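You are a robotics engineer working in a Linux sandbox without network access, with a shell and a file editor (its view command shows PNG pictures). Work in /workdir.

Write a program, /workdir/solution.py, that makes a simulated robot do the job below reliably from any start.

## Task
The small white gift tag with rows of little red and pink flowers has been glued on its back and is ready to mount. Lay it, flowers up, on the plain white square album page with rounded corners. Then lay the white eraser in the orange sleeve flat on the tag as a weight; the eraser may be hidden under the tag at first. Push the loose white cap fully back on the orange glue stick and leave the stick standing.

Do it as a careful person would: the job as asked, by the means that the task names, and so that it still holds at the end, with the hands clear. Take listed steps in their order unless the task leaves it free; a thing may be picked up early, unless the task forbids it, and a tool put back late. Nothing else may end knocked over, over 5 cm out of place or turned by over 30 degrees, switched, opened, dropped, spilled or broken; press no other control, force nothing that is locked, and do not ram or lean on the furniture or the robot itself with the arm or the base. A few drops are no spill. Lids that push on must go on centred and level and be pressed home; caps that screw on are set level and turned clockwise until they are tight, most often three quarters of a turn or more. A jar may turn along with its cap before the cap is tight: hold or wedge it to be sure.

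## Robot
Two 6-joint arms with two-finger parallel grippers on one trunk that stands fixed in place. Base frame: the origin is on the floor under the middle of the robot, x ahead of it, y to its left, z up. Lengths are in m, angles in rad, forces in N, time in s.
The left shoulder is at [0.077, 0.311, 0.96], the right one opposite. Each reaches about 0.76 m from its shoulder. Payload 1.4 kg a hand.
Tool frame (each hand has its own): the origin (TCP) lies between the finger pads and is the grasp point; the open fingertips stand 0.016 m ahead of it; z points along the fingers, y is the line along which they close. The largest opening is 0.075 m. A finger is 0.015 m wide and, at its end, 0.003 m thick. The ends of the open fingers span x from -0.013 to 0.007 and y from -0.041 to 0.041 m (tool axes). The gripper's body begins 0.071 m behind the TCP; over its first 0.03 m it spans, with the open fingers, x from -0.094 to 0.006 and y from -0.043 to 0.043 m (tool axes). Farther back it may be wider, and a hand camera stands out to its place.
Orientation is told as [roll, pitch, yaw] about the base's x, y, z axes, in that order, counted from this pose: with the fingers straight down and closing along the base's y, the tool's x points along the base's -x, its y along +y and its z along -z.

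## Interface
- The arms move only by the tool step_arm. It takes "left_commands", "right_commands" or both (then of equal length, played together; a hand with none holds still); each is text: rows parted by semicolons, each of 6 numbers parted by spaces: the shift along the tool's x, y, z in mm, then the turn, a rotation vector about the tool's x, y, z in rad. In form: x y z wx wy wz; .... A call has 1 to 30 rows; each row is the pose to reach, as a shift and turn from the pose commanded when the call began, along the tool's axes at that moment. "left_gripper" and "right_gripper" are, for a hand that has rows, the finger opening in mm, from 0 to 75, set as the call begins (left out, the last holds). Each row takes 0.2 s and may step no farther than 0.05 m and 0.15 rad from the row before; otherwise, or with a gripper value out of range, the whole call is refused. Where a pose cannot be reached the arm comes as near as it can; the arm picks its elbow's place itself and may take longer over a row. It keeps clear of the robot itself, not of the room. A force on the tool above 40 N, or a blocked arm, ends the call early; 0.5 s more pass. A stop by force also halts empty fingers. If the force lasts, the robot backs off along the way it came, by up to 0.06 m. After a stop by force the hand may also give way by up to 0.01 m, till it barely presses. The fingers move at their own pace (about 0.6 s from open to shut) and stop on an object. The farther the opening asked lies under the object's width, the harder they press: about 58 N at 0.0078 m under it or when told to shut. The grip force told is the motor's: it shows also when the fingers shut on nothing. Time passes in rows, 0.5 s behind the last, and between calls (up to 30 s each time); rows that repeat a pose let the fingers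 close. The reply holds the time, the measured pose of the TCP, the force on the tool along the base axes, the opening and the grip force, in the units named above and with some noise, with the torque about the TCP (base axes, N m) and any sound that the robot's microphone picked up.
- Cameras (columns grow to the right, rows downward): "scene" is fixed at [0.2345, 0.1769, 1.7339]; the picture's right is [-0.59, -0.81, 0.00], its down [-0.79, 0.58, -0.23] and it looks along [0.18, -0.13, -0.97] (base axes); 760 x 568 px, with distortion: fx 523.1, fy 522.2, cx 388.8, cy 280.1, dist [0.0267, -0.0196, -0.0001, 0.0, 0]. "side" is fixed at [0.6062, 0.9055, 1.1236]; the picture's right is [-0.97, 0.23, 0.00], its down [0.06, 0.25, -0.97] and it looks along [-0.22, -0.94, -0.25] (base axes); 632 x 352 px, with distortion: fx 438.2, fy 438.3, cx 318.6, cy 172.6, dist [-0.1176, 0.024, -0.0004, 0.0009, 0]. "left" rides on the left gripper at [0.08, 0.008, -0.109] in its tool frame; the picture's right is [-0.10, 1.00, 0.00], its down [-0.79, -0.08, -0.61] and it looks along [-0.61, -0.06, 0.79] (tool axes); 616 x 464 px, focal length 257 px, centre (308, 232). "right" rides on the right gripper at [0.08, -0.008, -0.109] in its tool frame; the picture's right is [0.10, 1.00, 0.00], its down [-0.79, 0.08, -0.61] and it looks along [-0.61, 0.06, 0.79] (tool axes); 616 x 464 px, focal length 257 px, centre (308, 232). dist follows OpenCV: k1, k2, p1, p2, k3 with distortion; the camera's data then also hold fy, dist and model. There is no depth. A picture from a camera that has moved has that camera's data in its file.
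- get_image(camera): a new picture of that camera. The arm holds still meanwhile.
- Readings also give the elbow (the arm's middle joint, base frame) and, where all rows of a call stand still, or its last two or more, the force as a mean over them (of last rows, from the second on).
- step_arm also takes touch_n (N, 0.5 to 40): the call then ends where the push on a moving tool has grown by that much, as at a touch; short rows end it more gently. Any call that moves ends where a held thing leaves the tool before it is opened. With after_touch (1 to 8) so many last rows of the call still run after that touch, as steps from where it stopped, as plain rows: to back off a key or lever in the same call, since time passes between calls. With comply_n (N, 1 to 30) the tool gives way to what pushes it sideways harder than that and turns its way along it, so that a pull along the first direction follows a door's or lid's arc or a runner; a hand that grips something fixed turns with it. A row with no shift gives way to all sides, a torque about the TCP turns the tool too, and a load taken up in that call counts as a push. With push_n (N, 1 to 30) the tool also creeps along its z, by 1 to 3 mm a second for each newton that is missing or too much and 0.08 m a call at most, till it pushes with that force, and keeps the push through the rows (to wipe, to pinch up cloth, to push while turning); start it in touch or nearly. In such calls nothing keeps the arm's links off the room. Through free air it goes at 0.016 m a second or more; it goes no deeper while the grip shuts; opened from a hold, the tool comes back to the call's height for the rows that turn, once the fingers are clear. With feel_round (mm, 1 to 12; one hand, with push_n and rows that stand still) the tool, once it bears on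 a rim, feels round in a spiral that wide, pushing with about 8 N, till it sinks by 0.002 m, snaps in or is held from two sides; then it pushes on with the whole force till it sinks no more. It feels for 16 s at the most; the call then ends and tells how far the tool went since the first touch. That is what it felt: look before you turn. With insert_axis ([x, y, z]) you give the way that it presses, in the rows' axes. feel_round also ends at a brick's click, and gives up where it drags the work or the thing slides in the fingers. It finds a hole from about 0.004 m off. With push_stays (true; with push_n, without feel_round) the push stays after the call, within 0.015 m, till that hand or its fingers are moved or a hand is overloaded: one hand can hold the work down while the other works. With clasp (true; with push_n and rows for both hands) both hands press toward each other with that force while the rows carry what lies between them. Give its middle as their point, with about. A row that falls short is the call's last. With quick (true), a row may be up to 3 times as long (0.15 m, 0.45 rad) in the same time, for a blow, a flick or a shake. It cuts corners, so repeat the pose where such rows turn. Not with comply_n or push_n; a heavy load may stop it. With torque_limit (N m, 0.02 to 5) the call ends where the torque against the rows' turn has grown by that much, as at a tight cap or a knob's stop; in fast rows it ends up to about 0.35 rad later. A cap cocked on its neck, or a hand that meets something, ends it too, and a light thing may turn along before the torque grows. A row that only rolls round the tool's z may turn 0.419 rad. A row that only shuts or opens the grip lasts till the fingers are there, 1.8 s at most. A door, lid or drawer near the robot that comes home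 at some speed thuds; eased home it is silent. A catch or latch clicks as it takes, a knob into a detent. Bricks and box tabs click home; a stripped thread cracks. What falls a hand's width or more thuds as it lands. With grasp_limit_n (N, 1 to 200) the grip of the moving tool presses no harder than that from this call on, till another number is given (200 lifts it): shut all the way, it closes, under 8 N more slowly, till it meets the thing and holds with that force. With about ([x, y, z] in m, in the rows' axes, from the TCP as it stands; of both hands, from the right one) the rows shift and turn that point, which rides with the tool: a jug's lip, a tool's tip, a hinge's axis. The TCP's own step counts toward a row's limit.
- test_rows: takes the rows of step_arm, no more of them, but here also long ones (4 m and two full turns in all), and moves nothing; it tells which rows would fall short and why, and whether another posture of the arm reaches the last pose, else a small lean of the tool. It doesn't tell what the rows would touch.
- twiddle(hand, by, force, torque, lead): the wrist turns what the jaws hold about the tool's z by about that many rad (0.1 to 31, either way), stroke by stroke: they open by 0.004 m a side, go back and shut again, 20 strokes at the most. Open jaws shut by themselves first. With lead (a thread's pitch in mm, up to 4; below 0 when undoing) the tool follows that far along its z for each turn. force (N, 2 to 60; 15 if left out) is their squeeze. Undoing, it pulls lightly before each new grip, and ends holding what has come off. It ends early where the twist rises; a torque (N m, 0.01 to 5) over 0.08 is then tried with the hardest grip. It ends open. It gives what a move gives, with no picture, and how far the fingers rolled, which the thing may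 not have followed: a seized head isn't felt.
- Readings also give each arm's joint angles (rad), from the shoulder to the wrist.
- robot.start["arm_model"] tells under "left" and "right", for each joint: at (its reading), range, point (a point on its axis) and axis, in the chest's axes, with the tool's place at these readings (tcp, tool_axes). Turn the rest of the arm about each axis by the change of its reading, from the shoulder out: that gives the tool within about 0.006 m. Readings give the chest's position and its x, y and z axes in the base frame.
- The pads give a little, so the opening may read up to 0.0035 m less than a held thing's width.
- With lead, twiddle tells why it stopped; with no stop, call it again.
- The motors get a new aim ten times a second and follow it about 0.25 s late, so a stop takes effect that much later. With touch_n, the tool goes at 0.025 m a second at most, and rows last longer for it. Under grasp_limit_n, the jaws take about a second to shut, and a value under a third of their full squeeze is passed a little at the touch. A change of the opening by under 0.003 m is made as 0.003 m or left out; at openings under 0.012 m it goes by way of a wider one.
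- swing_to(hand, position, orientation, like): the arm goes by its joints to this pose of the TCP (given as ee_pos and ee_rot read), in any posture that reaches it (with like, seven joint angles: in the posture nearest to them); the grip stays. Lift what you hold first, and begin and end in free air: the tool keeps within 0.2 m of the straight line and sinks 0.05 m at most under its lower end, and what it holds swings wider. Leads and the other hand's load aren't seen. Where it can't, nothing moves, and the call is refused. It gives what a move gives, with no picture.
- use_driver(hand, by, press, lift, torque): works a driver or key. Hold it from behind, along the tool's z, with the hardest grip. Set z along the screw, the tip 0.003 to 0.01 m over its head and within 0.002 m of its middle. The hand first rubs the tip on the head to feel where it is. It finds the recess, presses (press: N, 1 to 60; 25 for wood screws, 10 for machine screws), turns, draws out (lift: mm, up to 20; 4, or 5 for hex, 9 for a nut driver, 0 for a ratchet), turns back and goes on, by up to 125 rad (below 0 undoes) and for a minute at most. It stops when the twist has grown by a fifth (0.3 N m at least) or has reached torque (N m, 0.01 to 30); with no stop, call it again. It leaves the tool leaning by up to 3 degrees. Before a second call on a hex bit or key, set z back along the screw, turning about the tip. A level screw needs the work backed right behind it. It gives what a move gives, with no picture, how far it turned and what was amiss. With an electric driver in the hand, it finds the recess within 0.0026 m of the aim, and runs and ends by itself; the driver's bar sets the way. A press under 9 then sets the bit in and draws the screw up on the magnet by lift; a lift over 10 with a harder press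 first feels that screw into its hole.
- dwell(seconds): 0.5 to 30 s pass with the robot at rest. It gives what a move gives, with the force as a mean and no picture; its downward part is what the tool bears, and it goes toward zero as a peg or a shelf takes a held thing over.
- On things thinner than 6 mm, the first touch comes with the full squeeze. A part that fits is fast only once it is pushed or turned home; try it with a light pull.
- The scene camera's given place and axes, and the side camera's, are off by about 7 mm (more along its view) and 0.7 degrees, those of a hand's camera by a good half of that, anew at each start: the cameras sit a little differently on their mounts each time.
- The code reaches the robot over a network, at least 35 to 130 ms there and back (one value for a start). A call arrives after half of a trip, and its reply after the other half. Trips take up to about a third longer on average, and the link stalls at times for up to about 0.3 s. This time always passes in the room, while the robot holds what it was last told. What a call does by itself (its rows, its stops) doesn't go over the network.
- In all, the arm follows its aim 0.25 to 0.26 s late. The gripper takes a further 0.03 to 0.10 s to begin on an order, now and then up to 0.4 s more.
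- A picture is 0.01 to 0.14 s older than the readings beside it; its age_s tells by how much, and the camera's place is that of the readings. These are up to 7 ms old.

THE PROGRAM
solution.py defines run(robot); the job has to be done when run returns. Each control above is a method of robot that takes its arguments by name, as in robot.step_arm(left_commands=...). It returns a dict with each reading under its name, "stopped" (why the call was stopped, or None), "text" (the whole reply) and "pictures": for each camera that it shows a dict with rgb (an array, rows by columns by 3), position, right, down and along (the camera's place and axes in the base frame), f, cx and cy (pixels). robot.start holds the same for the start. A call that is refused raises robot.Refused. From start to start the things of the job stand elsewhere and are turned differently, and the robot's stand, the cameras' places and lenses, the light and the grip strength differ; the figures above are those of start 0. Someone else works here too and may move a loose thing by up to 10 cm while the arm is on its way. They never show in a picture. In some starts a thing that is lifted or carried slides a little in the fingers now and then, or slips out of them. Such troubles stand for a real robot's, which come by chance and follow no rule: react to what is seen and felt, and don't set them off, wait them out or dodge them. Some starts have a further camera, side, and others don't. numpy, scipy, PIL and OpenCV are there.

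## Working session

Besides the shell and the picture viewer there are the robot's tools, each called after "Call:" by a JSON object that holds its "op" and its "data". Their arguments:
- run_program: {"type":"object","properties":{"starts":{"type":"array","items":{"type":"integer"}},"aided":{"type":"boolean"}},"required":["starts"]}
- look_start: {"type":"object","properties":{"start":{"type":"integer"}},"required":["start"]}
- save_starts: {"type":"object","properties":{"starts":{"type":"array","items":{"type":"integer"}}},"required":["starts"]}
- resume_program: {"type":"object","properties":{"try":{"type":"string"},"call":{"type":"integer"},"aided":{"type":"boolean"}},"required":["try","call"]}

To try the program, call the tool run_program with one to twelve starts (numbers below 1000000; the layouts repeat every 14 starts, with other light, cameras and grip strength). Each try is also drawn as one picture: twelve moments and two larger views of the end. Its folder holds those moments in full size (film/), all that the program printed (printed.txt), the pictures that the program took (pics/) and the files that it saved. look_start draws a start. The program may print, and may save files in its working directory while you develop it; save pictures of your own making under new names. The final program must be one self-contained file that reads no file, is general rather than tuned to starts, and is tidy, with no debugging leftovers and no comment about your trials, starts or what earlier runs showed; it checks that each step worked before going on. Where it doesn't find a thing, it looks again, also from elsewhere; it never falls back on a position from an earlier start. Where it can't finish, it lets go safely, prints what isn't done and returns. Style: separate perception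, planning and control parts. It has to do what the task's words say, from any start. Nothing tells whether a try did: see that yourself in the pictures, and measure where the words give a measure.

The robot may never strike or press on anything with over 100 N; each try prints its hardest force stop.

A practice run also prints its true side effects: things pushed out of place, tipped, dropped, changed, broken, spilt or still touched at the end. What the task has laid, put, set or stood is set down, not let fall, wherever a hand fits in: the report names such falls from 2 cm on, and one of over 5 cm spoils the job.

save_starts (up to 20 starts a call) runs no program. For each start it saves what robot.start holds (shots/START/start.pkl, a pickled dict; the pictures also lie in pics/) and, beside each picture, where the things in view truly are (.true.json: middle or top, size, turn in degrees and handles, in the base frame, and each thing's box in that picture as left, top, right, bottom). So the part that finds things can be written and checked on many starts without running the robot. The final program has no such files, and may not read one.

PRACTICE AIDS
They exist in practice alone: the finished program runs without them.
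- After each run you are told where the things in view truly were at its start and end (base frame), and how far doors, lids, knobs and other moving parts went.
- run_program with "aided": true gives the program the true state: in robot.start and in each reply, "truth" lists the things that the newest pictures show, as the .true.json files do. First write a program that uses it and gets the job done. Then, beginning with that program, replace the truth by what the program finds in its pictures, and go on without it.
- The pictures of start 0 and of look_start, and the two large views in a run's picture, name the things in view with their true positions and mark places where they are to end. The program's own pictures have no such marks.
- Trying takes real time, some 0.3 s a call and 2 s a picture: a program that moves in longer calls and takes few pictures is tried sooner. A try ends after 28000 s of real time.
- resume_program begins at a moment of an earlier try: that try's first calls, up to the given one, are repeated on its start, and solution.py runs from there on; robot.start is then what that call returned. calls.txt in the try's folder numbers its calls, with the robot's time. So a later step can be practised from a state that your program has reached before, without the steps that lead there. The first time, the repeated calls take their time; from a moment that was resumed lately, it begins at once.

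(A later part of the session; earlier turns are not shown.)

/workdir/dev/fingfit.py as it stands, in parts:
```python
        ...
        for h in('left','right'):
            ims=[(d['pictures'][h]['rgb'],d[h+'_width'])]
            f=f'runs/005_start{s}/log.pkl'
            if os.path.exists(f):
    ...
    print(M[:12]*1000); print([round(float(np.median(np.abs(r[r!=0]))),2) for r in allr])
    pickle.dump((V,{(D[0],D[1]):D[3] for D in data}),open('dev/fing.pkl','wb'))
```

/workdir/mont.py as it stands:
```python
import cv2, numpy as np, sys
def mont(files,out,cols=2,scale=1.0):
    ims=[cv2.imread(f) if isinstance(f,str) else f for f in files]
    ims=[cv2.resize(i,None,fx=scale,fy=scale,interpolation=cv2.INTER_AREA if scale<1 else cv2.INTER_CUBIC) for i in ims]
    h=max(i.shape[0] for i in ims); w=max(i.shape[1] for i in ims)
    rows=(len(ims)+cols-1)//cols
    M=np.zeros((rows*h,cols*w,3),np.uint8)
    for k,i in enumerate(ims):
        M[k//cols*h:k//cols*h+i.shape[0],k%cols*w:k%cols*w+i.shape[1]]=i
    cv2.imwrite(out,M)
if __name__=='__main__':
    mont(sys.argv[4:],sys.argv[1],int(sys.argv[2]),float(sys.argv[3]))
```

```bash
cd /workdir; mkdir -p src; cat > src/00_geometry.py <<'E'
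"""Mount the floral tag on the album page, weigh it down with the eraser and cap the glue stick.

Parts: geometry, perception (pictures to poses), planning (poses to hand poses), control (hand
poses to motion) and the job's steps. Poses are 4 x 4 matrices in the base frame; lengths are in m.
"""
import cv2
import numpy as np
from scipy import ndimage
from scipy.spatial.transform import Rotation

# ======================================================================================
# Geometry
# ======================================================================================

MM = 0.001
DEG = np.pi / 180
UP = np.array([0.0, 0.0, 1.0])
FINGERS_DOWN = np.diag([-1.0, 1.0, -1.0])


def unit(vector):
    vector = np.asarray(vector, float)
    return vector / np.maximum(np.linalg.norm(vector, axis=-1, keepdims=True), 1e-12)


def turn(rotation_vector):
    return cv2.Rodrigues(np.array(rotation_vector, float))[0]


def turn_of(rotation):
    return Rotation.from_matrix(rotation).as_rotvec()


def make_pose(position=(0, 0, 0), rotation=np.eye(3)):
    pose = np.eye(4)
    pose[:3, :3], pose[:3, 3] = rotation, position
    return pose


def inverse(pose):
    return make_pose(-pose[:3, :3].T @ pose[:3, 3], pose[:3, :3].T)


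def apply(pose, points):
    return np.asarray(points, float) @ pose[:3, :3].T + pose[:3, 3]


def shifted(pose, shift):
    return make_pose(pose[:3, 3] + shift, pose[:3, :3])


def nudged(pose, step):
    """The pose shifted by step[:3] and turned about its own origin by step[3:]."""
    return make_pose(pose[:3, 3] + step[:3], turn(step[3:]) @ pose[:3, :3])


def step_between(start, end):
    return np.r_[end[:3, 3] - start[:3, 3], turn_of(end[:3, :3] @ start[:3, :3].T)]


def axes_from(z_axis, y_hint):
    z = unit(z_axis)
    y = unit(y_hint - z * np.dot(y_hint, z))
    return np.column_stack([np.cross(y, z), y, z])


def heading(angle):
    return np.array([np.cos(angle), np.sin(angle), 0.0])


def bearing(vector):
    return np.arctan2(vector[1], vector[0])


def wrapped(angle, period=2 * np.pi):
    return (angle + period / 2) % period - period / 2


def flat_pose(position, yaw=0.0):
    return make_pose(position, turn(UP * yaw))


def yaw_of(pose):
    return bearing(pose[:3, 0])


def angle_between(first, second):
    return np.arccos(np.clip(np.dot(unit(first), unit(second)), -1, 1))


def level_distance(first, second):
    return np.hypot(*(np.asarray(first)[:2] - np.asarray(second)[:2]))

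E
cat > src/10_vision.py <<'E'

# ======================================================================================
# Perception: cameras and outline fitting
# ======================================================================================

class View:
    """A picture together with its camera."""

    def __init__(self, picture, pose=None):
        self.rgb = picture["rgb"].astype(np.float32)
        self.pose = camera_pose(picture) if pose is None else pose
        self.focal = np.array([picture["f"], picture.get("fy", picture["f"])], float)
        self.centre = np.array([picture["cx"], picture["cy"]], float) - 0.5
        self.distortion = np.array(picture.get("dist", np.zeros(5)), float)
        self.hidden = np.zeros(self.rgb.shape[:2], bool)
        self._tones = {}

    def project(self, points):
        local = apply(inverse(self.pose), points)
        x, y = (local[..., i] / np.maximum(local[..., 2], 0.005) for i in (0, 1))
        k1, k2, p1, p2, k3 = self.distortion
        r2 = np.minimum(x * x + y * y, 1.5)
        radial = 1 + r2 * (k1 + r2 * (k2 + r2 * k3))
        bent = np.stack([x * radial + 2 * p1 * x * y + p2 * (r2 + 2 * x * x),
                         y * radial + p1 * (r2 + 2 * y * y) + 2 * p2 * x * y], -1)
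        return bent * self.focal + self.centre

    def on_level(self, pixels, height):
        """The points at this height that the pixels show."""
        plain = (np.asarray(pixels, float).reshape(-1, 1, 2) - self.centre) / self.focal
        plain = cv2.undistortPoints(plain, np.eye(3), self.distortion)[:, 0]
        rays = np.c_[plain, np.ones(len(plain))] @ self.pose[:3, :3].T
        eye = self.pose[:3, 3]
        return eye + rays * ((height - eye[2]) / np.minimum(rays[:, 2:], -1e-3))

    def shows(self, pixels, border=3):
        rows, columns = self.hidden.shape
        u, v = np.round(pixels[..., 0]).astype(int), np.round(pixels[..., 1]).astype(int)
        inside = (u >= border) & (u < columns - border) & (v >= border) & (v < rows - border)
        return inside & ~self.hidden[v.clip(0, rows - 1), u.clip(0, columns - 1)]

    def hide(self, points, margin=3):
        """Marks the convex hull of the points as covered by something else."""
        mask = np.zeros(self.hidden.shape, np.uint8)
        hull = cv2.convexHull(self.project(points).clip(-4000, 4000).round().astype(np.int32))
        cv2.fillConvexPoly(mask, hull, 1)
        self.hidden |= cv2.dilate(mask, np.ones((2 * margin + 1,) * 2, np.uint8)) > 0

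    def tone(self, name):
        """The picture as channels in which the inside of an outline stands out."""
        if name not in self._tones:
            red, green, blue = cv2.split(self.rgb)
            grey = (red + green + blue) / 3
            self._tones[name] = {"light": lambda: grey[..., None],
                                 "dark": lambda: -grey[..., None],
                                 "red": lambda: red[..., None],
                                 "orange": lambda: (0.6 * red + 0.4 * green - blue)[..., None],
                                 "any": lambda: self.rgb / np.sqrt(3)}[name]()
        return self._tones[name]

    def colours(self, points):
        return sample(self.rgb, self.project(points))


def camera_pose(picture):
    return make_pose(picture["position"], axes_from(picture["along"], np.array(picture["down"])))


def sample(image, pixels):
    """Interpolated values of an image (rows, columns, channels) at an array of pixels."""
    where = [pixels[..., 1], pixels[..., 0]]
    return np.stack([ndimage.map_coordinates(image[..., c], where, order=1, mode="nearest")
                     for c in range(image.shape[2])], -1)


class Outline:
    """Points on a thing's visible edges, in its own frame, with the edges' directions."""

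    def __init__(self):
        self.points, self.tangents, self.outwards = (np.zeros((0, 3)) for _ in range(3))
        self.tones = np.zeros(0, "U8")

    def add(self, points, tangents, outwards, tone):
        self.points = np.vstack([self.points, points])
        self.tangents = np.vstack([self.tangents, np.broadcast_to(unit(tangents), points.shape)])
        self.outwards = np.vstack([self.outwards, np.broadcast_to(unit(outwards), points.shape)])
        self.tones = np.r_[self.tones, [tone] * len(points)]
        return self

    def line(self, start, end, outward, count, tone):
        start, end = np.array(start, float), np.array(end, float)
        shares = (np.arange(count)[:, None] + 1) / (count + 1)
        return self.add(start + shares * (end - start), end - start, outward, tone)

    def arc(self, radius, height, angles, outward, tone):
        """A part of a circle round the z axis; outward None means away from the axis."""
        spokes = np.c_[np.cos(angles), np.sin(angles), np.zeros(len(angles))]
        return self.add(radius * spokes + height * UP, np.cross(UP, spokes),
                        spokes if outward is None else outward, tone)

    def seen(self, view, pose):
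        """Places in the base frame, pixels and outward normals in the picture."""
        places = apply(pose, self.points)
        pixels = view.project(places)
        along = unit(view.project(apply(pose, self.points + 1e-4 * self.tangents)) - pixels)
        out = view.project(apply(pose, self.points + 1e-4 * self.outwards)) - pixels
        normals = along[:, ::-1] * [1, -1]
        return places, pixels, normals * np.where((normals * out).sum(1) < 0, -1, 1)[:, None]


def find_edges(view, pixels, normals, tones, reach):
    """Offset along each normal to the strongest edge within reach, and that edge's strength."""
    steps = np.arange(-reach - 2.5, reach + 2.6, 0.5)
    offsets, strengths = np.zeros(len(pixels)), np.zeros(len(pixels))
    for tone in set(tones):
        chosen = tones == tone
        normal = normals[chosen][:, None, None]
        across = np.array([-1.0, 0.0, 1.0])[None, None, :, None] * normal[..., ::-1] * [1, -1]
        grid = pixels[chosen][:, None, None] + steps[None, :, None, None] * normal + across
        profile = sample(view.tone(tone), grid).mean(2)
        slope = -2 * ndimage.gaussian_filter1d(profile, 1.4, axis=1, order=1)
        slope = np.linalg.norm(slope, axis=2) if tone == "any" else slope[..., 0]
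        peaks = (slope >= np.roll(slope, 1, 1)) & (slope >= np.roll(slope, -1, 1))
        favoured = peaks * np.sqrt(np.maximum(slope, 0)) * np.exp(-0.5 * (steps / reach) ** 2)
        best = favoured[:, 5:-5].argmax(1) + 5
        rows = np.arange(len(best))
        before, peak, after = (slope[rows, best + k] for k in (-1, 0, 1))
        vertex = (before - after) / np.minimum(before - 2 * peak + after, -1e-6)
        offsets[chosen] = steps[best] + 0.25 * vertex.clip(-1, 1)
        strengths[chosen] = peak * peaks[rows, best]
    return offsets, strengths


class Sighting:
    """A fitted pose; support is the share of the visible outline that lies on edges."""

    def __init__(self, pose, support, visible, spread):
        self.pose, self.support, self.visible, self.spread = pose, support, visible, spread
        self.position, self.up = pose[:3, 3], pose[:3, 2]


def fit_outline(view, shape, guess, doubt, reaches=(6, 4, 3, 2, 2, 2), prior=None):
    """Moves the shape from the guess onto the picture's edges.

    doubt holds the standard deviations of the prior pose: three shifts, three turns.
    """
    pose = guess
    prior = guess if prior is None else prior
    stiffness = np.diag(1 / np.square(doubt))
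    for reach in reaches:
        outline = shape.outline(apply(inverse(pose), view.pose[:3, 3]))
        places, pixels, normals = outline.seen(view, pose)
        visible = view.shows(pixels)
        offsets, strengths = find_edges(view, pixels, normals, outline.tones, reach)
        edges = pixels + offsets[:, None] * normals
        trust = visible * np.clip(strengths / FIRM_EDGE, 0, 1) ** 2
        scatter = 0.3 if reach <= 2 else reach / 4
        for _ in range(3):
            places = apply(pose, outline.points)
            pixels = view.project(places)
            misses = ((edges - pixels) * normals).sum(1)
            pull = np.stack([((view.project(places + 1e-5 * axis) - pixels) * normals).sum(1)
                             for axis in np.eye(3)], 1) / 1e-5
            jacobian = np.c_[pull, np.cross(places - pose[:3, 3], pull)]
            weights = trust / (1 + (misses / (1.5 * scatter)) ** 2) / scatter ** 2
            hessian = jacobian.T @ (jacobian * weights[:, None]) + stiffness
            force = jacobian.T @ (weights * misses) + stiffness @ step_between(pose, prior)
            pose = nudged(pose, np.linalg.solve(hessian, force))
    on_edge = visible & (np.abs(misses) < 0.8) & (strengths > FAINT_EDGE)
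    sighting = Sighting(pose, on_edge.sum() / max(visible.sum(), 1), visible.mean(),
                        np.sqrt(np.diag(np.linalg.inv(hessian))))
    sighting.misses, sighting.outline, sighting.trust = misses, outline, trust  # DEV
    return sighting


def search_outline(view, shape, guess, radius, count=3):
    """The guess moved across the line of sight to the best matches within radius pixels."""
    outline = shape.outline(apply(inverse(guess), view.pose[:3, 3]))
    _, pixels, normals = outline.seen(view, guess)
    size = 2 * radius + 1
    score, seen = np.zeros((size, size), np.float32), np.zeros((size, size), np.float32)
    pad = radius + size
    shown = np.pad(~view.hidden, pad).astype(np.float32)
    for tone in set(outline.tones):
        smooth = ndimage.gaussian_filter(view.tone(tone), (1.5, 1.5, 0))
        slopes = [np.pad(np.gradient(smooth, axis=a), ((pad, pad), (pad, pad), (0, 0)))
                  for a in (1, 0)]
        chosen = outline.tones == tone
        for (u, v), normal in zip(np.round(pixels[chosen]).astype(int) + size, normals[chosen]):
            if not (0 <= u <= shown.shape[1] - size and 0 <= v <= shown.shape[0] - size):
                continue
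            window = np.s_[v:v + size, u:u + size]
            across, down = slopes[0][window], slopes[1][window]
            rise = -(across * normal[0] + down * normal[1])
            rise = np.linalg.norm(rise, axis=2) if tone == "any" else rise[..., 0]
            total = np.sqrt((across ** 2 + down ** 2).sum(2))
            score += shown[window] * rise * np.abs(rise) / (total ** 2 + FAINT_EDGE ** 2)
            seen += shown[window]
    score /= np.maximum(seen, 0.7 * len(pixels))
    depth = apply(inverse(view.pose), guess[:3, 3])[2]
    matches = []
    for _ in range(count):
        v, u = np.unravel_index(score.argmax(), score.shape)
        slide = view.pose[:3, :2] @ (np.array([u - radius, v - radius]) / view.focal * depth)
        matches.append(shifted(guess, slide))
        cv2.circle(score, (int(u), int(v)), 6, -1.0, -1)
    return matches


FAINT_EDGE, FIRM_EDGE = 2.0, 5.0    # grey levels per pixel

E
cat > src/20_shapes.py <<'E'

# ======================================================================================
# Perception: the shapes of the things and of the fingers
# ======================================================================================

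TABLE = 0.76    # height of the table top


class Card:
    """A flat sheet round its origin, given by the straight stretches of its edge."""

    def __init__(self, stretches, tone):
        self.edge = Outline()
        self.corners = np.array([[*point, 0.0] for pair in stretches for point in pair]) * MM
        for start, end in zip(self.corners[::2], self.corners[1::2]):
            count = max(3, round(np.linalg.norm(end - start) / (3 * MM)))
            self.edge.line(start, end, np.cross(end - start, UP), count, tone)

    def outline(self, eye):
        return self.edge


def closed(corners):
    return list(zip(corners, corners[1:] + corners[:1]))


# The tag's x axis points from its edge with the two clipped corners to its plain long edge.
TAG_HALF_WIDTH = 25 * MM
TAG = Card(closed([(25, -34), (25, 34), (-16, 34), (-25, 25), (-25, -25), (-16, -34)]), "red")
PAGE = Card([((40, -33), (40, 33)), ((35, 38), (-35, 38)),
             ((-40, 33), (-40, -33)), ((-35, -38), (35, -38))], "light")

FINGERTIP = 15.5 * MM
# One finger's edge as the hand camera sees it: along the pad, round the tip, back along the
# outside. Tool axes, with y counted outward from the pad.
FINGER_EDGE = MM * np.array([[-36.9, 0, -27.7], [-7.2, 0, 15.0], [5.2, 0, 15.2], [5.8, 2.6, 15.6],
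                             [6.0, 7.4, -11.8], [6.2, 20.8, -44.4]])


class Fingers:
    def __init__(self, opening):
        self.edge, self.hulls = Outline(), []
        for side in (1, -1):
            corners = (FINGER_EDGE + [0, opening / 2, 0]) * [1, side, 1]
            outwards = [(0, -side, 0), (0, -side, 0), (0, 0, 1), (0, side, 0), (0, side, 0)]
            for k, count in enumerate((10, 3, 2, 7, 10)):
                self.edge.line(corners[k], corners[k + 1], outwards[k], count, "dark")
            root = MM * np.array([[6, 0, -66], [6, 29, -64], [-65, 0, -64], [-65, 18, -64]])
            root = (root + [0, opening / 2, 0]) * [1, side, 1]
            self.hulls += [corners[:5], np.vstack([corners[[0, 4, 5]], root])]
        self.hulls.append(MM * np.array([[x, y, z] for x in (7, -94) for y in (-50, 50)
                                         for z in (-62, -120)]))

    def outline(self, eye):
        return self.edge


def nominal_mount(side):
    """The pose of a hand's camera in its tool frame, by the robot's data sheet."""
    sign = 1 if side == "left" else -1
    along, right = [-0.6092, -0.0597 * sign, 0.7908], [-0.0975 * sign, 0.9952, 0]
    return make_pose([0.08, 0.008 * sign, -0.109], axes_from(along, np.cross(along, right)))


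def fit_mount(picture, side, opening):
    """The camera's real pose in the tool frame, from how it sees the open fingers."""
    view, fingers = View(picture, nominal_mount(side)), Fingers(opening)
    doubt = np.r_[[4 * MM] * 3, [0.2 * DEG] * 3]
    fits = [fit_outline(view, fingers, guess, doubt, (8, 6, 4, 3, 2, 2), np.eye(4))
            for guess in search_outline(view, fingers, np.eye(4), 22)]
    best = max(fits, key=lambda fit: fit.support)
    return inverse(best.pose) @ view.pose, best.support

E
cat > dev/load.py <<'E'
import glob,pickle,json,os,sys
_src=''.join(open(f).read() for f in sorted(glob.glob('/workdir/src/[0-9]*.py')))
exec(compile(_src,'all','exec'))
np.set_printoptions(precision=2,suppress=True,linewidth=170)
def start(s): return pickle.load(open(f'/workdir/shots/{s}/start.pkl','rb'))
def true_things(s):
    th={}
    for f in glob.glob(f'/workdir/shots/{s}/pics/*.true.json'):
        for t in json.load(open(f))['things']: th[t['name']]=t
    return th
def draw(view,items,scale=3,pad=25,box=None):
    im=cv2.resize(view.rgb.astype('uint8')[...,::-1],None,fx=scale,fy=scale,interpolation=cv2.INTER_CUBIC); allp=[]
    for k,(shape,pose) in enumerate(items):
        o=shape.outline(apply(inverse(pose),view.pose[:3,3])); _,px,n=o.seen(view,pose); allp.append(px)
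        for p,ok in zip(px,view.shows(px)): cv2.circle(im,tuple(np.round((p+.5)*scale-.5).astype(int).clip(-9999,9999).tolist()),1,[(0,255,0),(255,255,0),(255,0,255),(0,255,255)][k%4] if ok else (0,0,255),-1)
    if box is None:
        a=np.vstack(allp); box=np.r_[a.min(0)-pad,a.max(0)+pad]
    b=(np.array(box).clip(0,None)*scale).astype(int)
    return im[b[1]:b[3],b[0]:b[2]]
sys.path.insert(0,'/workdir')
from mont import mont
E
cat > dev/t2.py <<'E'
from load import *
import time
V,M=pickle.load(open('dev/fing.pkl','rb'))
D=[];S=[];t=time.time()
for s in range(40):
    d=start(s)
    for h in('left','right'):
        m,sup=fit_mount(d['pictures'][h],h,d[h+'_width'])
        ref=nudged(make_pose([0.08,0.008*(1 if h=='left' else -1),-0.1093],nominal_mount(h)[:3,:3]),M[s,h])
        D.append(step_between(np.eye(4),m@inverse(ref))*1000);S.append(sup)
D=np.array(D);print(D.mean(0),D.std(0),np.abs(D).max(0),np.sort(S)[:10],time.time()-t)
for s in (1,2,3):
  L=pickle.load(open(f'runs/005_start{s}/log.pkl','rb'))
  txt=[l for l in open(f'runs/005_start{s}/printed.txt') if l.startswith('rel')]
  for (n,c,r),l in zip(L,txt):
    p=eval(l[l.index(' p ')+3:l.index(' rot')]); ro=eval(l[l.index(' rot')+5:l.index(' F ')])
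    T=make_pose(p,Rotation.from_euler('xyz',ro).as_matrix()@FINGERS_DOWN)
    print(c,step_between(nominal_mount(c),inverse(T)@camera_pose(r['pictures'][c]))*1000,end=';')
  print()
E
python3 dev/t2.py
```

```text
[ 0.33 -0.    0.34  0.04  0.   -0.03] [0.02 0.02 0.05 0.43 0.53 0.65] [0.43 0.06 0.44 1.18 1.9  2.17] [0.94 0.95 0.95 0.97 0.97 0.97 0.97 0.97 0.97 0.97] 2.7852964401245117
left [ 1.08  0.2  -0.42 -1.75  0.22  0.1 ];left [ 1.56  0.74 -0.31  1.1   0.29  0.43];left [ 1.54  0.71 -0.31  0.55  0.7   0.81];right [-0.88  0.04 -0.31 -0.97  0.49  0.45];right [-0.97  0.29 -0.35  0.48  0.99  0.61];right [-1.03 -0.11 -0.49  1.19  0.1   0.45];
left [ 1.62 -0.91 -0.26 -1.   -0.72 -1.13];left [ 1.73 -0.71 -0.62  0.66 -0.09 -0.89];left [ 1.6  -0.7  -0.54  1.1   0.11 -0.81];right [-1.27  0.6  -0.84  0.54 -0.45 -1.22];right [-1.32  0.43 -0.85  0.29 -0.11 -0.93];right [-1.32  0.55 -0.85  0.64 -0.01 -1.  ];
left [ 1.05 -0.12  0.61 -1.37 -1.08  0.59];left [ 1.08 -0.15  0.51 -1.21 -0.76  0.3 ];left [ 0.99 -0.15  0.49 -1.13 -0.54  0.36];right [-1.06  0.02 -0.77  0.56 -0.25  0.46];right [-0.84 -0.24 -0.72 -1.88  0.15  0.45];right [-0.77  0.07 -0.81 -0.9   0.53  0.33];
```

```bash
cd /workdir; cat > src/40_kinematics.py <<'E'

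# ======================================================================================
# Planning: the arm's kinematics
# ======================================================================================

class Kinematics:
    """Forward and inverse kinematics of one arm over its six moving joints."""

    def __init__(self, start, side):
        model = start["arm_model"][side]
        limits = np.array(model["range"])
        self.moving = limits[:, 1] > limits[:, 0]
        self.low, self.high = limits[self.moving].T
        self.rest = np.array(model["at"])[self.moving]
        chest = make_pose(start["chest position"], np.array(start["chest axes"]).T)
        self.points = apply(chest, np.array(model["point"])[self.moving])
        self.axes = unit(np.array(model["axis"])[self.moving] @ chest[:3, :3].T)
        tool_axes = Rotation.from_matrix(np.array(model["tool_axes"]).T).as_matrix()
        self.tool = chest @ make_pose(model["tcp"], tool_axes)
        self.base = self.points[0]

    def chain(self, joints):
        """The tool's pose, and a point and the axis of each joint."""
        motion, points, axes = np.eye(4), [], []
        for point, axis, angle in zip(self.points, self.axes, joints - self.rest):
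            points.append(apply(motion, point))
            axes.append(motion[:3, :3] @ axis)
            rotation = turn(axis * angle)
            motion = motion @ make_pose(point - rotation @ point, rotation)
        return motion @ self.tool, np.array(points), np.array(axes)

    def forward(self, joints):
        return self.chain(joints)[0]

    def jacobian(self, joints):
        tool, points, axes = self.chain(joints)
        return tool, np.c_[np.cross(axes, tool[:3, 3] - points), axes].T

    def solve(self, goal, near):
        """The joint angles near the given ones that come closest to the goal, and their miss."""
        joints, weights = np.array(near, float), np.array([1, 1, 1, 0.3, 0.3, 0.3])
        for _ in range(40):
            tool, jacobian = self.jacobian(joints)
            miss, jacobian = step_between(tool, goal) * weights, jacobian * weights[:, None]
            step = np.linalg.solve(jacobian.T @ jacobian + 1e-4 * np.eye(6), jacobian.T @ miss)
            step *= min(1.0, 0.4 / max(np.abs(step).max(), 1e-9))
            moved = np.clip(joints + step, self.low, self.high)
            if np.abs(moved - joints).max() < 2e-5:
                break
            joints = moved
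        return joints, np.linalg.norm(miss)

    def margin(self, joints):
        """How far the joints are from their limits and the elbow from being stretched out."""
        return min((joints - self.low).min(), (self.high - joints).min(), (joints[2] - 0.45) / 2)

E
cat > src/60_control.py <<'E'

# ======================================================================================
# Control
# ======================================================================================

class Trouble(Exception):
    """A step could not be carried out as planned."""


class Arm:
    """One arm with its gripper and camera. It leads each joint by that joint's friction."""

    def __init__(self, robot, side):
        self.robot, self.side = robot, side
        self.kinematics = Kinematics(robot.start, side)
        self.read(robot.start)
        self.aim, self.aim_known = self.pose, False
        self.mount, self.mount_support = fit_mount(robot.start["pictures"][side], side, self.opening)

    def read(self, reply):
        def reading(name):
            return np.array(reply[f"{self.side}_{name}"], float)

        rotation = Rotation.from_euler("xyz", reading("ee_rot")).as_matrix() @ FINGERS_DOWN
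        self.pose = make_pose(reading("ee_pos"), rotation)
        near = reading("joint angles")[self.kinematics.moving]
        self.joints = self.kinematics.solve(self.pose, near)[0]
        self.opening, self.force = float(reading("width")), reading("force")
        self.stopped = reply["stopped"]
        record(self, reply)  # DEV

    def look(self):
        picture = self.robot.get_image(camera=self.side)["pictures"][self.side]
        view = View(picture, self.pose @ self.mount)
        keep(view, picture, self)  # DEV
        for hull in Fingers(self.opening).hulls:
            view.hide(apply(self.pose, hull), 2)
        return view

    def friction(self):
        """How far each joint trails its aim; the shoulder's share grows with its load."""
        wrist = self.kinematics.chain(self.joints)[1][3]
        reach = level_distance(wrist, self.kinematics.base)
        return np.array([3.0, 4 + 27 * reach, 8.0, 5.5, 6.0, 4.5]) * 1e-3

    def play(self, poses, opening=None, **options):
        """Commands these poses, one to a row."""
        path, last = [], self.aim
        for pose in poses:
            step = step_between(last, pose)
            parts = int(max(np.linalg.norm(step[:3]) / 0.045, np.linalg.norm(step[3:]) / 0.14)) + 1
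            path += [nudged(last, step * (k + 1) / parts) for k in range(parts)]
            last = pose
        if opening is not None:
            options[f"{self.side}_gripper"] = float(np.clip(opening / MM, 0, 75))
        for first in range(0, len(path), 30):
            rows = [step_between(np.eye(4), inverse(self.aim) @ pose) for pose in path[first:first + 30]]
            text = "; ".join("%.3f %.3f %.3f %.6f %.6f %.6f" % (*row[:3] / MM, *row[3:]) for row in rows)
            self.aim = path[first + len(rows) - 1]
            self.read(self.robot.step_arm(**{f"{self.side}_commands": text}, **options))
            if self.stopped:
                self.aim, self.aim_known = self.pose, False
                return

    def follow(self, poses, hold=0, **options):
        """Leads the tool through these poses."""
        friction, joints, aims = self.friction(), self.joints, []
        lead = np.zeros(6)
        for pose in poses:
            following = self.kinematics.solve(pose, joints)[0]
            lead = np.clip(lead + (following - joints) / 0.002 * friction, -friction, friction)
            joints = following
            aims.append(self.kinematics.forward(joints + lead))
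        self.play(aims + aims[-1:] * hold, **options)

    def move(self, goal, pace=0.015, **options):
        """Goes straight to the goal, by pace metres a row."""
        step = step_between(self.pose, goal)
        rows = int(max(np.linalg.norm(step[:3]) / pace, np.linalg.norm(step[3:]) / 0.09)) + 1
        self.follow([nudged(self.pose, step * (k + 1) / rows) for k in range(rows)], **options)

    def settle(self, goal, tolerance, point=(0, 0, 0), tries=8):
        """Corrects until the tool's point lies within the tolerance (level, upward) of the goal."""
        for _ in range(tries):
            miss = apply(goal, point) - apply(self.pose, point)
            if np.hypot(*miss[:2]) <= tolerance[0] and abs(miss[2]) <= tolerance[1]:
                return True
            self.move(goal)
        return False

    def swing(self, joints):
        """Goes through free air by the joints; afterwards the commanded pose is known exactly."""
        goal = self.kinematics.forward(joints)
        like = np.zeros(len(self.kinematics.moving))
        like[self.kinematics.moving] = joints
        angles = Rotation.from_matrix(goal[:3, :3] @ FINGERS_DOWN).as_euler("xyz")
        self.aim, self.aim_known = goal, True
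        self.read(self.robot.swing_to(hand=self.side, position=goal[:3, 3].tolist(),
                                      orientation=angles.tolist(), like=like.tolist()))
        if self.stopped:
            self.aim, self.aim_known = self.pose, False

    def grip(self, opening, rows=2, **options):
        self.play([self.aim] * rows, opening, **options)

E
cat > dev/hooks.py <<'E'

import pickle as _pickle
np.set_printoptions(precision=2, suppress=True, linewidth=170)
_PICS, _MOVES = [], []
def say(*a):
    with open("dev.txt", "a") as f: print(*a, file=f)
def record(arm, reply):
    if hasattr(arm, "aim"):
        _MOVES.append((arm.side, reply["t"], arm.aim, arm.pose, arm.joints, arm.force, arm.opening))
        say("   ", arm.side[0], "t %.1f" % reply["t"], "p", (arm.pose[:3, 3] / MM).round(1), "lag", (step_between(arm.pose, arm.aim)[:3] / MM).round(1),
            "F", arm.force, "w %.1f" % (arm.opening / MM), "g", reply[arm.side + "_grip_force"], reply["stopped"] or "", reply.get("sound", ""))
        extra = [l for l in reply["text"].splitlines() if not l.startswith(("left", "right", "chest", "t:"))]
        if extra: say("    TEXT", extra)
def keep(view, picture, arm=None):
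    k = len(_PICS); _PICS.append(1)
    say("    PIC", k, arm.side if arm else "scene")
    with open("pics.pkl", "ab") as f:
        _pickle.dump(dict(picture=picture, pose=view.pose, side=arm and arm.side, tool=arm and arm.pose, joints=arm and arm.joints, opening=arm and arm.opening, mount=arm and arm.mount), f)
def truth(r): return {t["name"]: t for t in r["truth"]}
def peek(robot, cam, names=None):
    r = robot.get_image(camera=cam); keep(View(r["pictures"][cam]), r["pictures"][cam])
    for n, t in truth(r).items():
        if names and n in names: say("    TRUE", n, t["centre"], t.get("size"), t.get("yaw"), t.get("tilt"), t.get("foot_top_z"))
    return truth(r)
def hand_axes(yaw, dip, roll):
    z = np.cos(dip) * heading(yaw) - np.sin(dip) * UP
    return turn(z * roll) @ axes_from(z, heading(yaw + np.pi / 2))
E
cat >> dev/load.py <<'E'
def record(*a): pass
def keep(*a): pass
def say(*a): pass
def pics(run):
    out=[]
    with open(f'/workdir/runs/{run}/pics.pkl','rb') as f:
        while True:
            try: out.append(pickle.load(f))
            except EOFError: return out
def view_of(p):
    v=View(p['picture'],p['pose'])
    if p['side']:
        for hull in Fingers(p['opening']).hulls: v.hide(apply(p['tool'],hull),2)
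    return v
E
cat > dev/e7.py <<'E'
def run(robot):
    T=truth(robot.start); tag=np.array(T['floral tag']['centre']); page=np.array(T['album page']['centre'])
    L=Arm(robot,'left')
    def go(A,P,R):
        q,e=A.kinematics.solve(make_pose(P,R),A.joints)
        if e>1e-3: say('unreachable'); return
        A.swing(q); A.grip(None,1); A.look()
    for dip,roll,yaw,off in [(90,0,0,(0,0,.08)),(70,0,0,(0,0,.04)),(50,0,0,(-.01,0,.04)),(50,0,.4,(-.01,0,.04)),(50,90,0,(-.04,0,.07)),(32,90,0,(-.04,0,.06)),(32,90,0,(-.05,0,.045)),(32,90,0,(-.02,-.02,.08)),(32,90,-.4,(-.04,0,.06)),(60,45,0,(-.03,0,.08)),(50,-90,0,(-.04,0,.07))]:
        go(L,tag+off,hand_axes(yaw,dip*DEG,roll*DEG))
    b=bearing(page-L.kinematics.base)
    for dip,roll,yaw,off in [(50,0,0,(0,0,.08)),(50,0,0,(0,0,.05)),(32,90,0,(-.03,.02,.08)),(32,90,.3,(-.03,.02,.06)),(45,90,0,(-.03,.02,.08))]:
        go(L,page+off,hand_axes(b+yaw,dip*DEG,roll*DEG))
E
cat > mk.sh <<'E'
#!/bin/bash
# usage: mk.sh [experiment.py]   development build with logging hooks
cd /workdir; cat src/[0-9]*.py dev/hooks.py $1 > solution.py; python3 -m py_compile solution.py
E
chmod +x mk.sh; ./mk.sh dev/e7.py
```

```text
(no output)
```

Call:
{"op": "run_program", "data": {"starts": [3,5], "aided": true}}

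```text
start 3: the program ran to its end; ended at 31 s after 48 calls; force stops 0; side effects: none; picture: runs/011_start3/film.png
truly, at the start (base frame, m): floral tag middle [0.499, 0.26, 0.772], turned -90.0 degrees; album page middle [0.531, 0.076, 0.76], turned 136.0 degrees; eraser middle [0.5, 0.26, 0.766], turned -90.0 degrees; glue stick middle [0.544, -0.124, 0.803], turned -104.0 degrees; glue stick cap middle [0.44, -0.15, 0.777], turned -90.0 degrees; glue core middle [0.544, -0.124, 0.823], slid to -0.0 (shut 0.0, open 0.012); glue stick knob middle [0.544, -0.124, 0.764], turned to -0.0 degrees (shut 0.0, open 720.0)
truly, at the end (base frame, m): floral tag middle [0.499, 0.26, 0.772], turned -90.0 degrees; album page middle [0.531, 0.077, 0.76], turned 135.0 degrees; eraser middle [0.5, 0.26, 0.766], turned -90.0 degrees; glue stick middle [0.544, -0.124, 0.803], turned -104.0 degrees; glue core middle [0.544, -0.124, 0.823], slid to -0.0 (shut 0.0, open 0.012); glue stick knob middle [0.544, -0.124, 0.764], turned to -0.0 degrees (shut 0.0, open 720.0); glue stick cap middle [0.44, -0.15, 0.777], turned -90.0 degrees; clip jaw middle [0.769, 0.152, 0.768], turned to 2.0 degrees (shut 0.0, open 32.0); glue bottle middle [0.801, 0.114, 0.782], turned 146.0 degrees; booklet cover middle [0.814, 0.142, 0.764], turned to -0.0 degrees (shut 0.0, open 178.0); booklet middle [0.814, 0.143, 0.763], turned -78.0 degrees; bone folder middle [0.786, -0.061, 0.765], turned -174.0 degrees; floral-backed gift tag middle [0.83, 0.166, 0.765], turned -177.0 degrees; pear card middle [0.775, -0.118, 0.776], turned 23.0 degrees; cutting mat middle [0.85, 0.1, 0.761], turned -90.0 degrees; clip jaw middle [0.859, 0.133, 0.768], turned to 2.1 degrees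 (shut 0.0, open 32.0)
truly, parts that move: glue core slides from 0 (shut) to 12 (open) mm: -0 at the start, -0 to -0 on the way, -0 at the end; glue stick knob turns from 0 (shut) to 720 (open) degrees: -0 at the start, -0 to -0 on the way, -0 at the end; clip jaw turns from 0 (shut) to 32 (open) degrees: 2 at the start, 2 to 2 on the way, 2 at the end; tag end turns from 0 (shut) to 80 (open) degrees: 0 at the start, 0 to 0 on the way, -0 at the end; tin lid turns from 0 (shut) to 115 (open) degrees: -0 at the start, -0 to -0 on the way, -0 at the end; booklet cover turns from 0 (shut) to 178 (open) degrees: -0 at the start, -0 to -0 on the way, -0 at the end; tag end turns from 0 (shut) to 80 (open) degrees: 0 at the start, 0 to 0 on the way, 0 at the end; tag end turns from 0 (shut) to 80 (open) degrees: -0 at the start, -0 to -0 on the way, -0 at the end

start 5: the program ran to its end; ended at 36 s after 48 calls; force stops 0; side effects: none; picture: runs/011_start5/film.png
truly, at the start (base frame, m): floral tag middle [0.499, 0.21, 0.772], turned -90.0 degrees; album page middle [0.452, 0.008, 0.76], turned 45.0 degrees; eraser middle [0.5, 0.21, 0.766], turned -90.0 degrees; glue stick middle [0.591, -0.196, 0.803], turned 0.0 degrees; glue stick cap middle [0.44, -0.2, 0.777], turned -90.0 degrees; glue core middle [0.591, -0.196, 0.823], slid to -0.0 (shut 0.0, open 0.012); glue stick knob middle [0.591, -0.196, 0.764], turned to -0.0 degrees (shut 0.0, open 720.0)
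truly, at the end (base frame, m): floral tag middle [0.499, 0.21, 0.772], turned -90.0 degrees; album page middle [0.452, 0.009, 0.76], turned 44.0 degrees; eraser middle [0.5, 0.21, 0.766], turned -90.0 degrees; glue stick middle [0.591, -0.196, 0.803], turned 0.0 degrees; glue stick cap middle [0.44, -0.2, 0.777], turned -90.0 degrees; glue core middle [0.591, -0.196, 0.823], slid to -0.0 (shut 0.0, open 0.012); glue stick knob middle [0.591, -0.196, 0.764], turned to -0.0 degrees (shut 0.0, open 720.0); sewing clip middle [0.767, 0.102, 0.765], turned 4.0 degrees; clip jaw middle [0.769, 0.102, 0.768], turned to 2.0 degrees (shut 0.0, open 32.0); glue bottle middle [0.801, 0.064, 0.782], turned 146.0 degrees; bone folder middle [0.786, -0.111, 0.765], turned -174.0 degrees; booklet cover middle [0.814, 0.092, 0.764], turned to -0.0 degrees (shut 0.0, open 178.0); booklet middle [0.814, 0.093, 0.763], turned -78.0 degrees; pear card middle [0.775, -0.168, 0.776], turned 23.0 degrees; floral-backed gift tag middle [0.83, 0.116, 0.765], turned -177.0 degrees; tag end middle [0.83, 0.141, 0.766], turned to -0.0 degrees (shut 0.0, open 80.0)
truly, parts that move: glue core slides from 0 (shut) to 12 (open) mm: -0 at the start, -0 to -0 on the way, -0 at the end; glue stick knob turns from 0 (shut) to 720 (open) degrees: -0 at the start, -0 to -0 on the way, -0 at the end; clip jaw turns from 0 (shut) to 32 (open) degrees: 2 at the start, 2 to 2 on the way, 2 at the end; tag end turns from 0 (shut) to 80 (open) degrees: 0 at the start, 0 to 0 on the way, 0 at the end; tin lid turns from 0 (shut) to 115 (open) degrees: -0 at the start, -0 to -0 on the way, -0 at the end; booklet cover turns from 0 (shut) to 178 (open) degrees: -0 at the start, -0 to -0 on the way, -0 at the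 end; tag end turns from 0 (shut) to 80 (open) degrees: -0 at the start, -0 to -0 on the way, -0 at the end; tag end turns from 0 (shut) to 80 (open) degrees: 0 at the start, 0 to 0 on the way, -0 at the end
```

```bash
cd /workdir; cat > dev/t3.py <<'E'
from load import *
ims=[]
for s in (3,5):
    T=true_things(s); P=pics(f'011_start{s}')
    for k,p in enumerate(P):
        v=view_of(p)
        name,shape,yaw=('floral tag',TAG,0) if k<11 else ('album page',PAGE,T['album page']['yaw']*DEG)
        true=flat_pose(T[name]['centre'],yaw)
        doubt=np.r_[[.015]*3,[4*DEG]*3]
        f=max((fit_outline(v,shape,g,doubt) for g in search_outline(v,shape,true,50)),key=lambda f:f.support)
        tool=true@inverse(f.pose)@p['tool']
        e=step_between(p['tool'],tool)
        print(s,k,'sup %.2f vis %.2f rms %.2f'%(f.support,f.visible,np.median(abs(f.misses))),'dp',e[:3]*1000,'dr',e[3:]/DEG,'tool',p['tool'][:3,:3].T@e[3:]/DEG,'sp',f.spread[2]*1000//.01/100,(f.spread[3:5]/DEG))
        if s==3 and k in(0,1,4,5,6,12,13,15): ims.append(draw(v,[(shape,f.pose)],3))
mont(ims,'v/a.png',4)
E
python3 dev/t3.py; tail -16 runs/011_start3/dev.txt
```

```text
3 0 sup 0.93 vis 1.00 rms 0.09 dp [ 1.29  0.08 -1.78] dr [ 0.97  1.43 -0.44] tool [-0.96  1.44  0.45] sp 0.26 [0.51 0.31]
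3 1 sup 0.93 vis 1.00 rms 0.10 dp [-0.17  1.6  -2.66] dr [1.36 1.67 0.39] tool [-1.41  1.68  0.08] sp 0.12 [0.2  0.12]
3 2 sup 0.91 vis 1.00 rms 0.06 dp [ 0.63  1.61 -3.95] dr [0.96 1.89 0.82] tool [-1.27  1.89 -0.04] sp 0.08 [0.13 0.08]
3 3 sup 0.92 vis 1.00 rms 0.09 dp [ 0.91  2.03 -2.48] dr [1.28 1.48 0.78] tool [-1.84  0.87  0.53] sp 0.12 [0.13 0.09]
3 4 sup 0.96 vis 1.00 rms 0.08 dp [ 1.19  2.97 -4.44] dr [1.03 1.29 0.55] tool [1.28 1.16 0.24] sp 0.36 [0.24 0.24]
3 5 sup 0.93 vis 1.00 rms 0.09 dp [ 2.88  2.55 -4.8 ] dr [0.76 1.53 0.73] tool [1.53 1.03 0.26] sp 0.28 [0.19 0.16]
3 6 sup 0.95 vis 1.00 rms 0.10 dp [ 3.1   2.8  -4.62] dr [0.82 1.46 0.48] tool [1.46 0.84 0.44] sp 0.26 [0.17 0.14]
3 7 sup 0.97 vis 0.92 rms 0.07 dp [ 2.04  3.35 -5.55] dr [0.68 1.34 0.59] tool [1.35 0.85 0.25] sp 0.32 [0.22 0.2 ]
3 8 sup 0.95 vis 1.00 rms 0.10 dp [ 2.81  0.02 -7.42] dr [0.23 1.47 0.53] tool [ 1.45  0.27 -0.58] sp 0.27 [0.15 0.19]
3 9 sup 0.93 vis 1.00 rms 0.07 dp [ 0.89  2.19 -3.29] dr [1.17 1.51 0.45] tool [0.21 1.95 0.17] sp 0.3 [0.23 0.18]
3 10 sup 0.95 vis 1.00 rms 0.10 dp [ 2.35  1.17 -5.99] dr [0.71 2.   0.6 ] tool [-2.   -0.93 -0.02] sp 0.32 [0.22 0.2 ]
3 11 sup 1.00 vis 1.00 rms 0.04 dp [ 0.09  2.19 -5.59] dr [2.08 0.93 1.55] tool [-2.14  1.73 -0.22] sp 0.1 [0.08 0.12]
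3 12 sup 1.00 vis 1.00 rms 0.04 dp [ 0.16  2.2  -5.63] dr [2.07 0.92 1.49] tool [-2.1   1.71 -0.17] sp 0.08 [0.07 0.1 ]
3 13 sup 1.00 vis 0.87 rms 0.09 dp [ 2.79  2.72 -7.36] dr [1.65 1.19 2.14] tool [ 1.77  2.34 -0.33] sp 0.24 [0.2  0.13]
3 14 sup 1.00 vis 0.83 rms 0.06 dp [ 2.27  2.64 -4.82] dr [1.99 0.68 2.07] tool [0.96 2.75 0.5 ] sp 0.15 [0.16 0.16]
3 15 sup 1.00 vis 0.93 rms 0.05 dp [ 0.85  0.68 -5.99] dr [2.1  0.94 1.72] tool [ 1.75  2.27 -0.2 ] sp 0.21 [0.21 0.14]
5 0 sup 0.93 vis 1.00 rms 0.10 dp [ 1.62  0.85 -1.55] dr [-1.21  0.85 -0.29] tool [1.22 0.84 0.29] sp 0.26 [0.48 0.3 ]
5 1 sup 0.93 vis 1.00 rms 0.10 dp [-0.76  2.5  -1.62] dr [-0.64  1.18 -0.05] tool [ 0.62  1.17 -0.17] sp 0.12 [0.19 0.12]
5 2 sup 0.91 vis 1.00 rms 0.09 dp [-0.52  2.89 -1.8 ] dr [-0.66  1.17 -0.46] tool [ 0.8   1.18 -0.06] sp 0.08 [0.13 0.09]
5 3 sup 0.92 vis 1.00 rms 0.10 dp [ 0.04  2.81 -1.61] dr [-0.25  1.01  0.05] tool [-0.15  1.03  0.06] sp 0.12 [0.13 0.09]
5 4 sup 0.96 vis 1.00 rms 0.10 dp [ 0.26  2.78 -3.61] dr [-0.46  1.12 -0.31] tool [ 1.13 -0.55 -0.04] sp 0.37 [0.23 0.23]
5 5 sup 0.95 vis 1.00 rms 0.08 dp [ 1.5   2.86 -2.8 ] dr [-0.52  1.03 -0.91] tool [ 1.04 -1.04  0.04] sp 0.29 [0.18 0.16]
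5 6 sup 0.95 vis 1.00 rms 0.09 dp [ 1.72  3.34 -1.99] dr [-0.42  1.06 -0.89] tool [ 1.05 -0.98  0.1 ] sp 0.28 [0.17 0.15]
5 7 sup 0.97 vis 0.92 rms 0.09 dp [ 1.01  3.54 -3.12] dr [-0.26  1.35 -0.66] tool [ 1.35 -0.71  0.13] sp 0.33 [0.21 0.21]
5 8 sup 0.96 vis 1.00 rms 0.11 dp [-0.42  0.74 -2.78] dr [-0.45  1.02 -0.77] tool [ 0.77 -1.08 -0.27] sp 0.28 [0.15 0.18]
5 9 sup 0.96 vis 1.00 rms 0.08 dp [ 0.06  2.85 -2.68] dr [-0.61  1.21 -0.25] tool [ 1.33  0.38 -0.07] sp 0.3 [0.22 0.17]
5 10 sup 0.95 vis 1.00 rms 0.09 dp [-0.55  1.53 -2.25] dr [-0.33  0.98 -0.27] tool [-0.98  0.43  0.  ] sp 0.34 [0.23 0.2 ]
5 11 sup 1.00 vis 1.00 rms 0.06 dp [-0.83  4.03 -3.34] dr [0.35 0.58 0.41] tool [-0.21  0.68 -0.35] sp 0.08 [0.09 0.1 ]
5 12 sup 1.00 vis 1.00 rms 0.05 dp [-0.7   4.38 -2.85] dr [0.27 0.77 0.42] tool [-0.09  0.78 -0.47] sp 0.06 [0.08 0.09]
5 13 sup 1.00 vis 0.89 rms 0.04 dp [ 0.75  3.61 -4.52] dr [0.47 0.75 0.48] tool [ 0.88  0.38 -0.33] sp 0.27 [0.2 0.1]
5 14 sup 1.00 vis 0.84 rms 0.06 dp [ 1.86  3.51 -3.36] dr [0.49 0.73 0.31] tool [0.85 0.38 0.01] sp 0.18 [0.17 0.13]
5 15 sup 1.00 vis 0.96 rms 0.05 dp [-0.9   2.48 -4.7 ] dr [0.23 0.88 0.46] tool [ 0.85  0.08 -0.57] sp 0.24 [0.2  0.12]
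    PIC 10 left
    l t 23.1 p [529.8  76.1 843.5] lag [ 1.2 -0.1 -3.5] F [-3.7  1.8  2. ] w 75.0 g 0.0  
    l t 23.9 p [529.8  75.7 843.9] lag [ 1.2  0.3 -3.9] F [-4.1  1.8 -0.2] w 75.0 g 0.1  
    PIC 11 left
    l t 24.8 p [533.5  74.2 817.9] lag [-2.5  1.8 -7.9] F [ 2.2 -1.8  2.8] w 75.0 g 0.0  
    l t 25.5 p [533.3  74.1 817.8] lag [-2.3  1.9 -7.8] F [ 0.4 -1.2  0.5] w 75.0 g 0.0  
    PIC 12 left
    l t 26.9 p [502.1  96.8 835.9] lag [-1.1 -0.8  4.1] F [ 3.4 -0.2 -4.6] w 75.0 g 0.2  
    l t 27.7 p [502.   96.8 835.7] lag [-1.  -0.8  4.3] F [ 2.6  0.  -2.1] w 75.0 g 0.0  
    PIC 13 left
    l t 28.7 p [501.   96.5 823.8] lag [-0.  -0.5 -3.8] F [-4.7  4.2  4.3] w 75.0 g 0.0  
    l t 29.4 p [501.1  96.6 823.3] lag [-0.1 -0.6 -3.3] F [-0.6  2.2  2.4] w 75.0 g 0.0  
    PIC 14 left
    l t 30.4 p [498.6  97.  833.3] lag [ 2.4 -1.   6.7] F [-0.7 -0.1 -5.2] w 75.0 g 0.1  
    l t 31.2 p [498.3  97.3 832.8] lag [ 2.7 -1.3  7.2] F [ 0.  -0.6 -1.8] w 75.0 g 0.0  
    PIC 15 left
```

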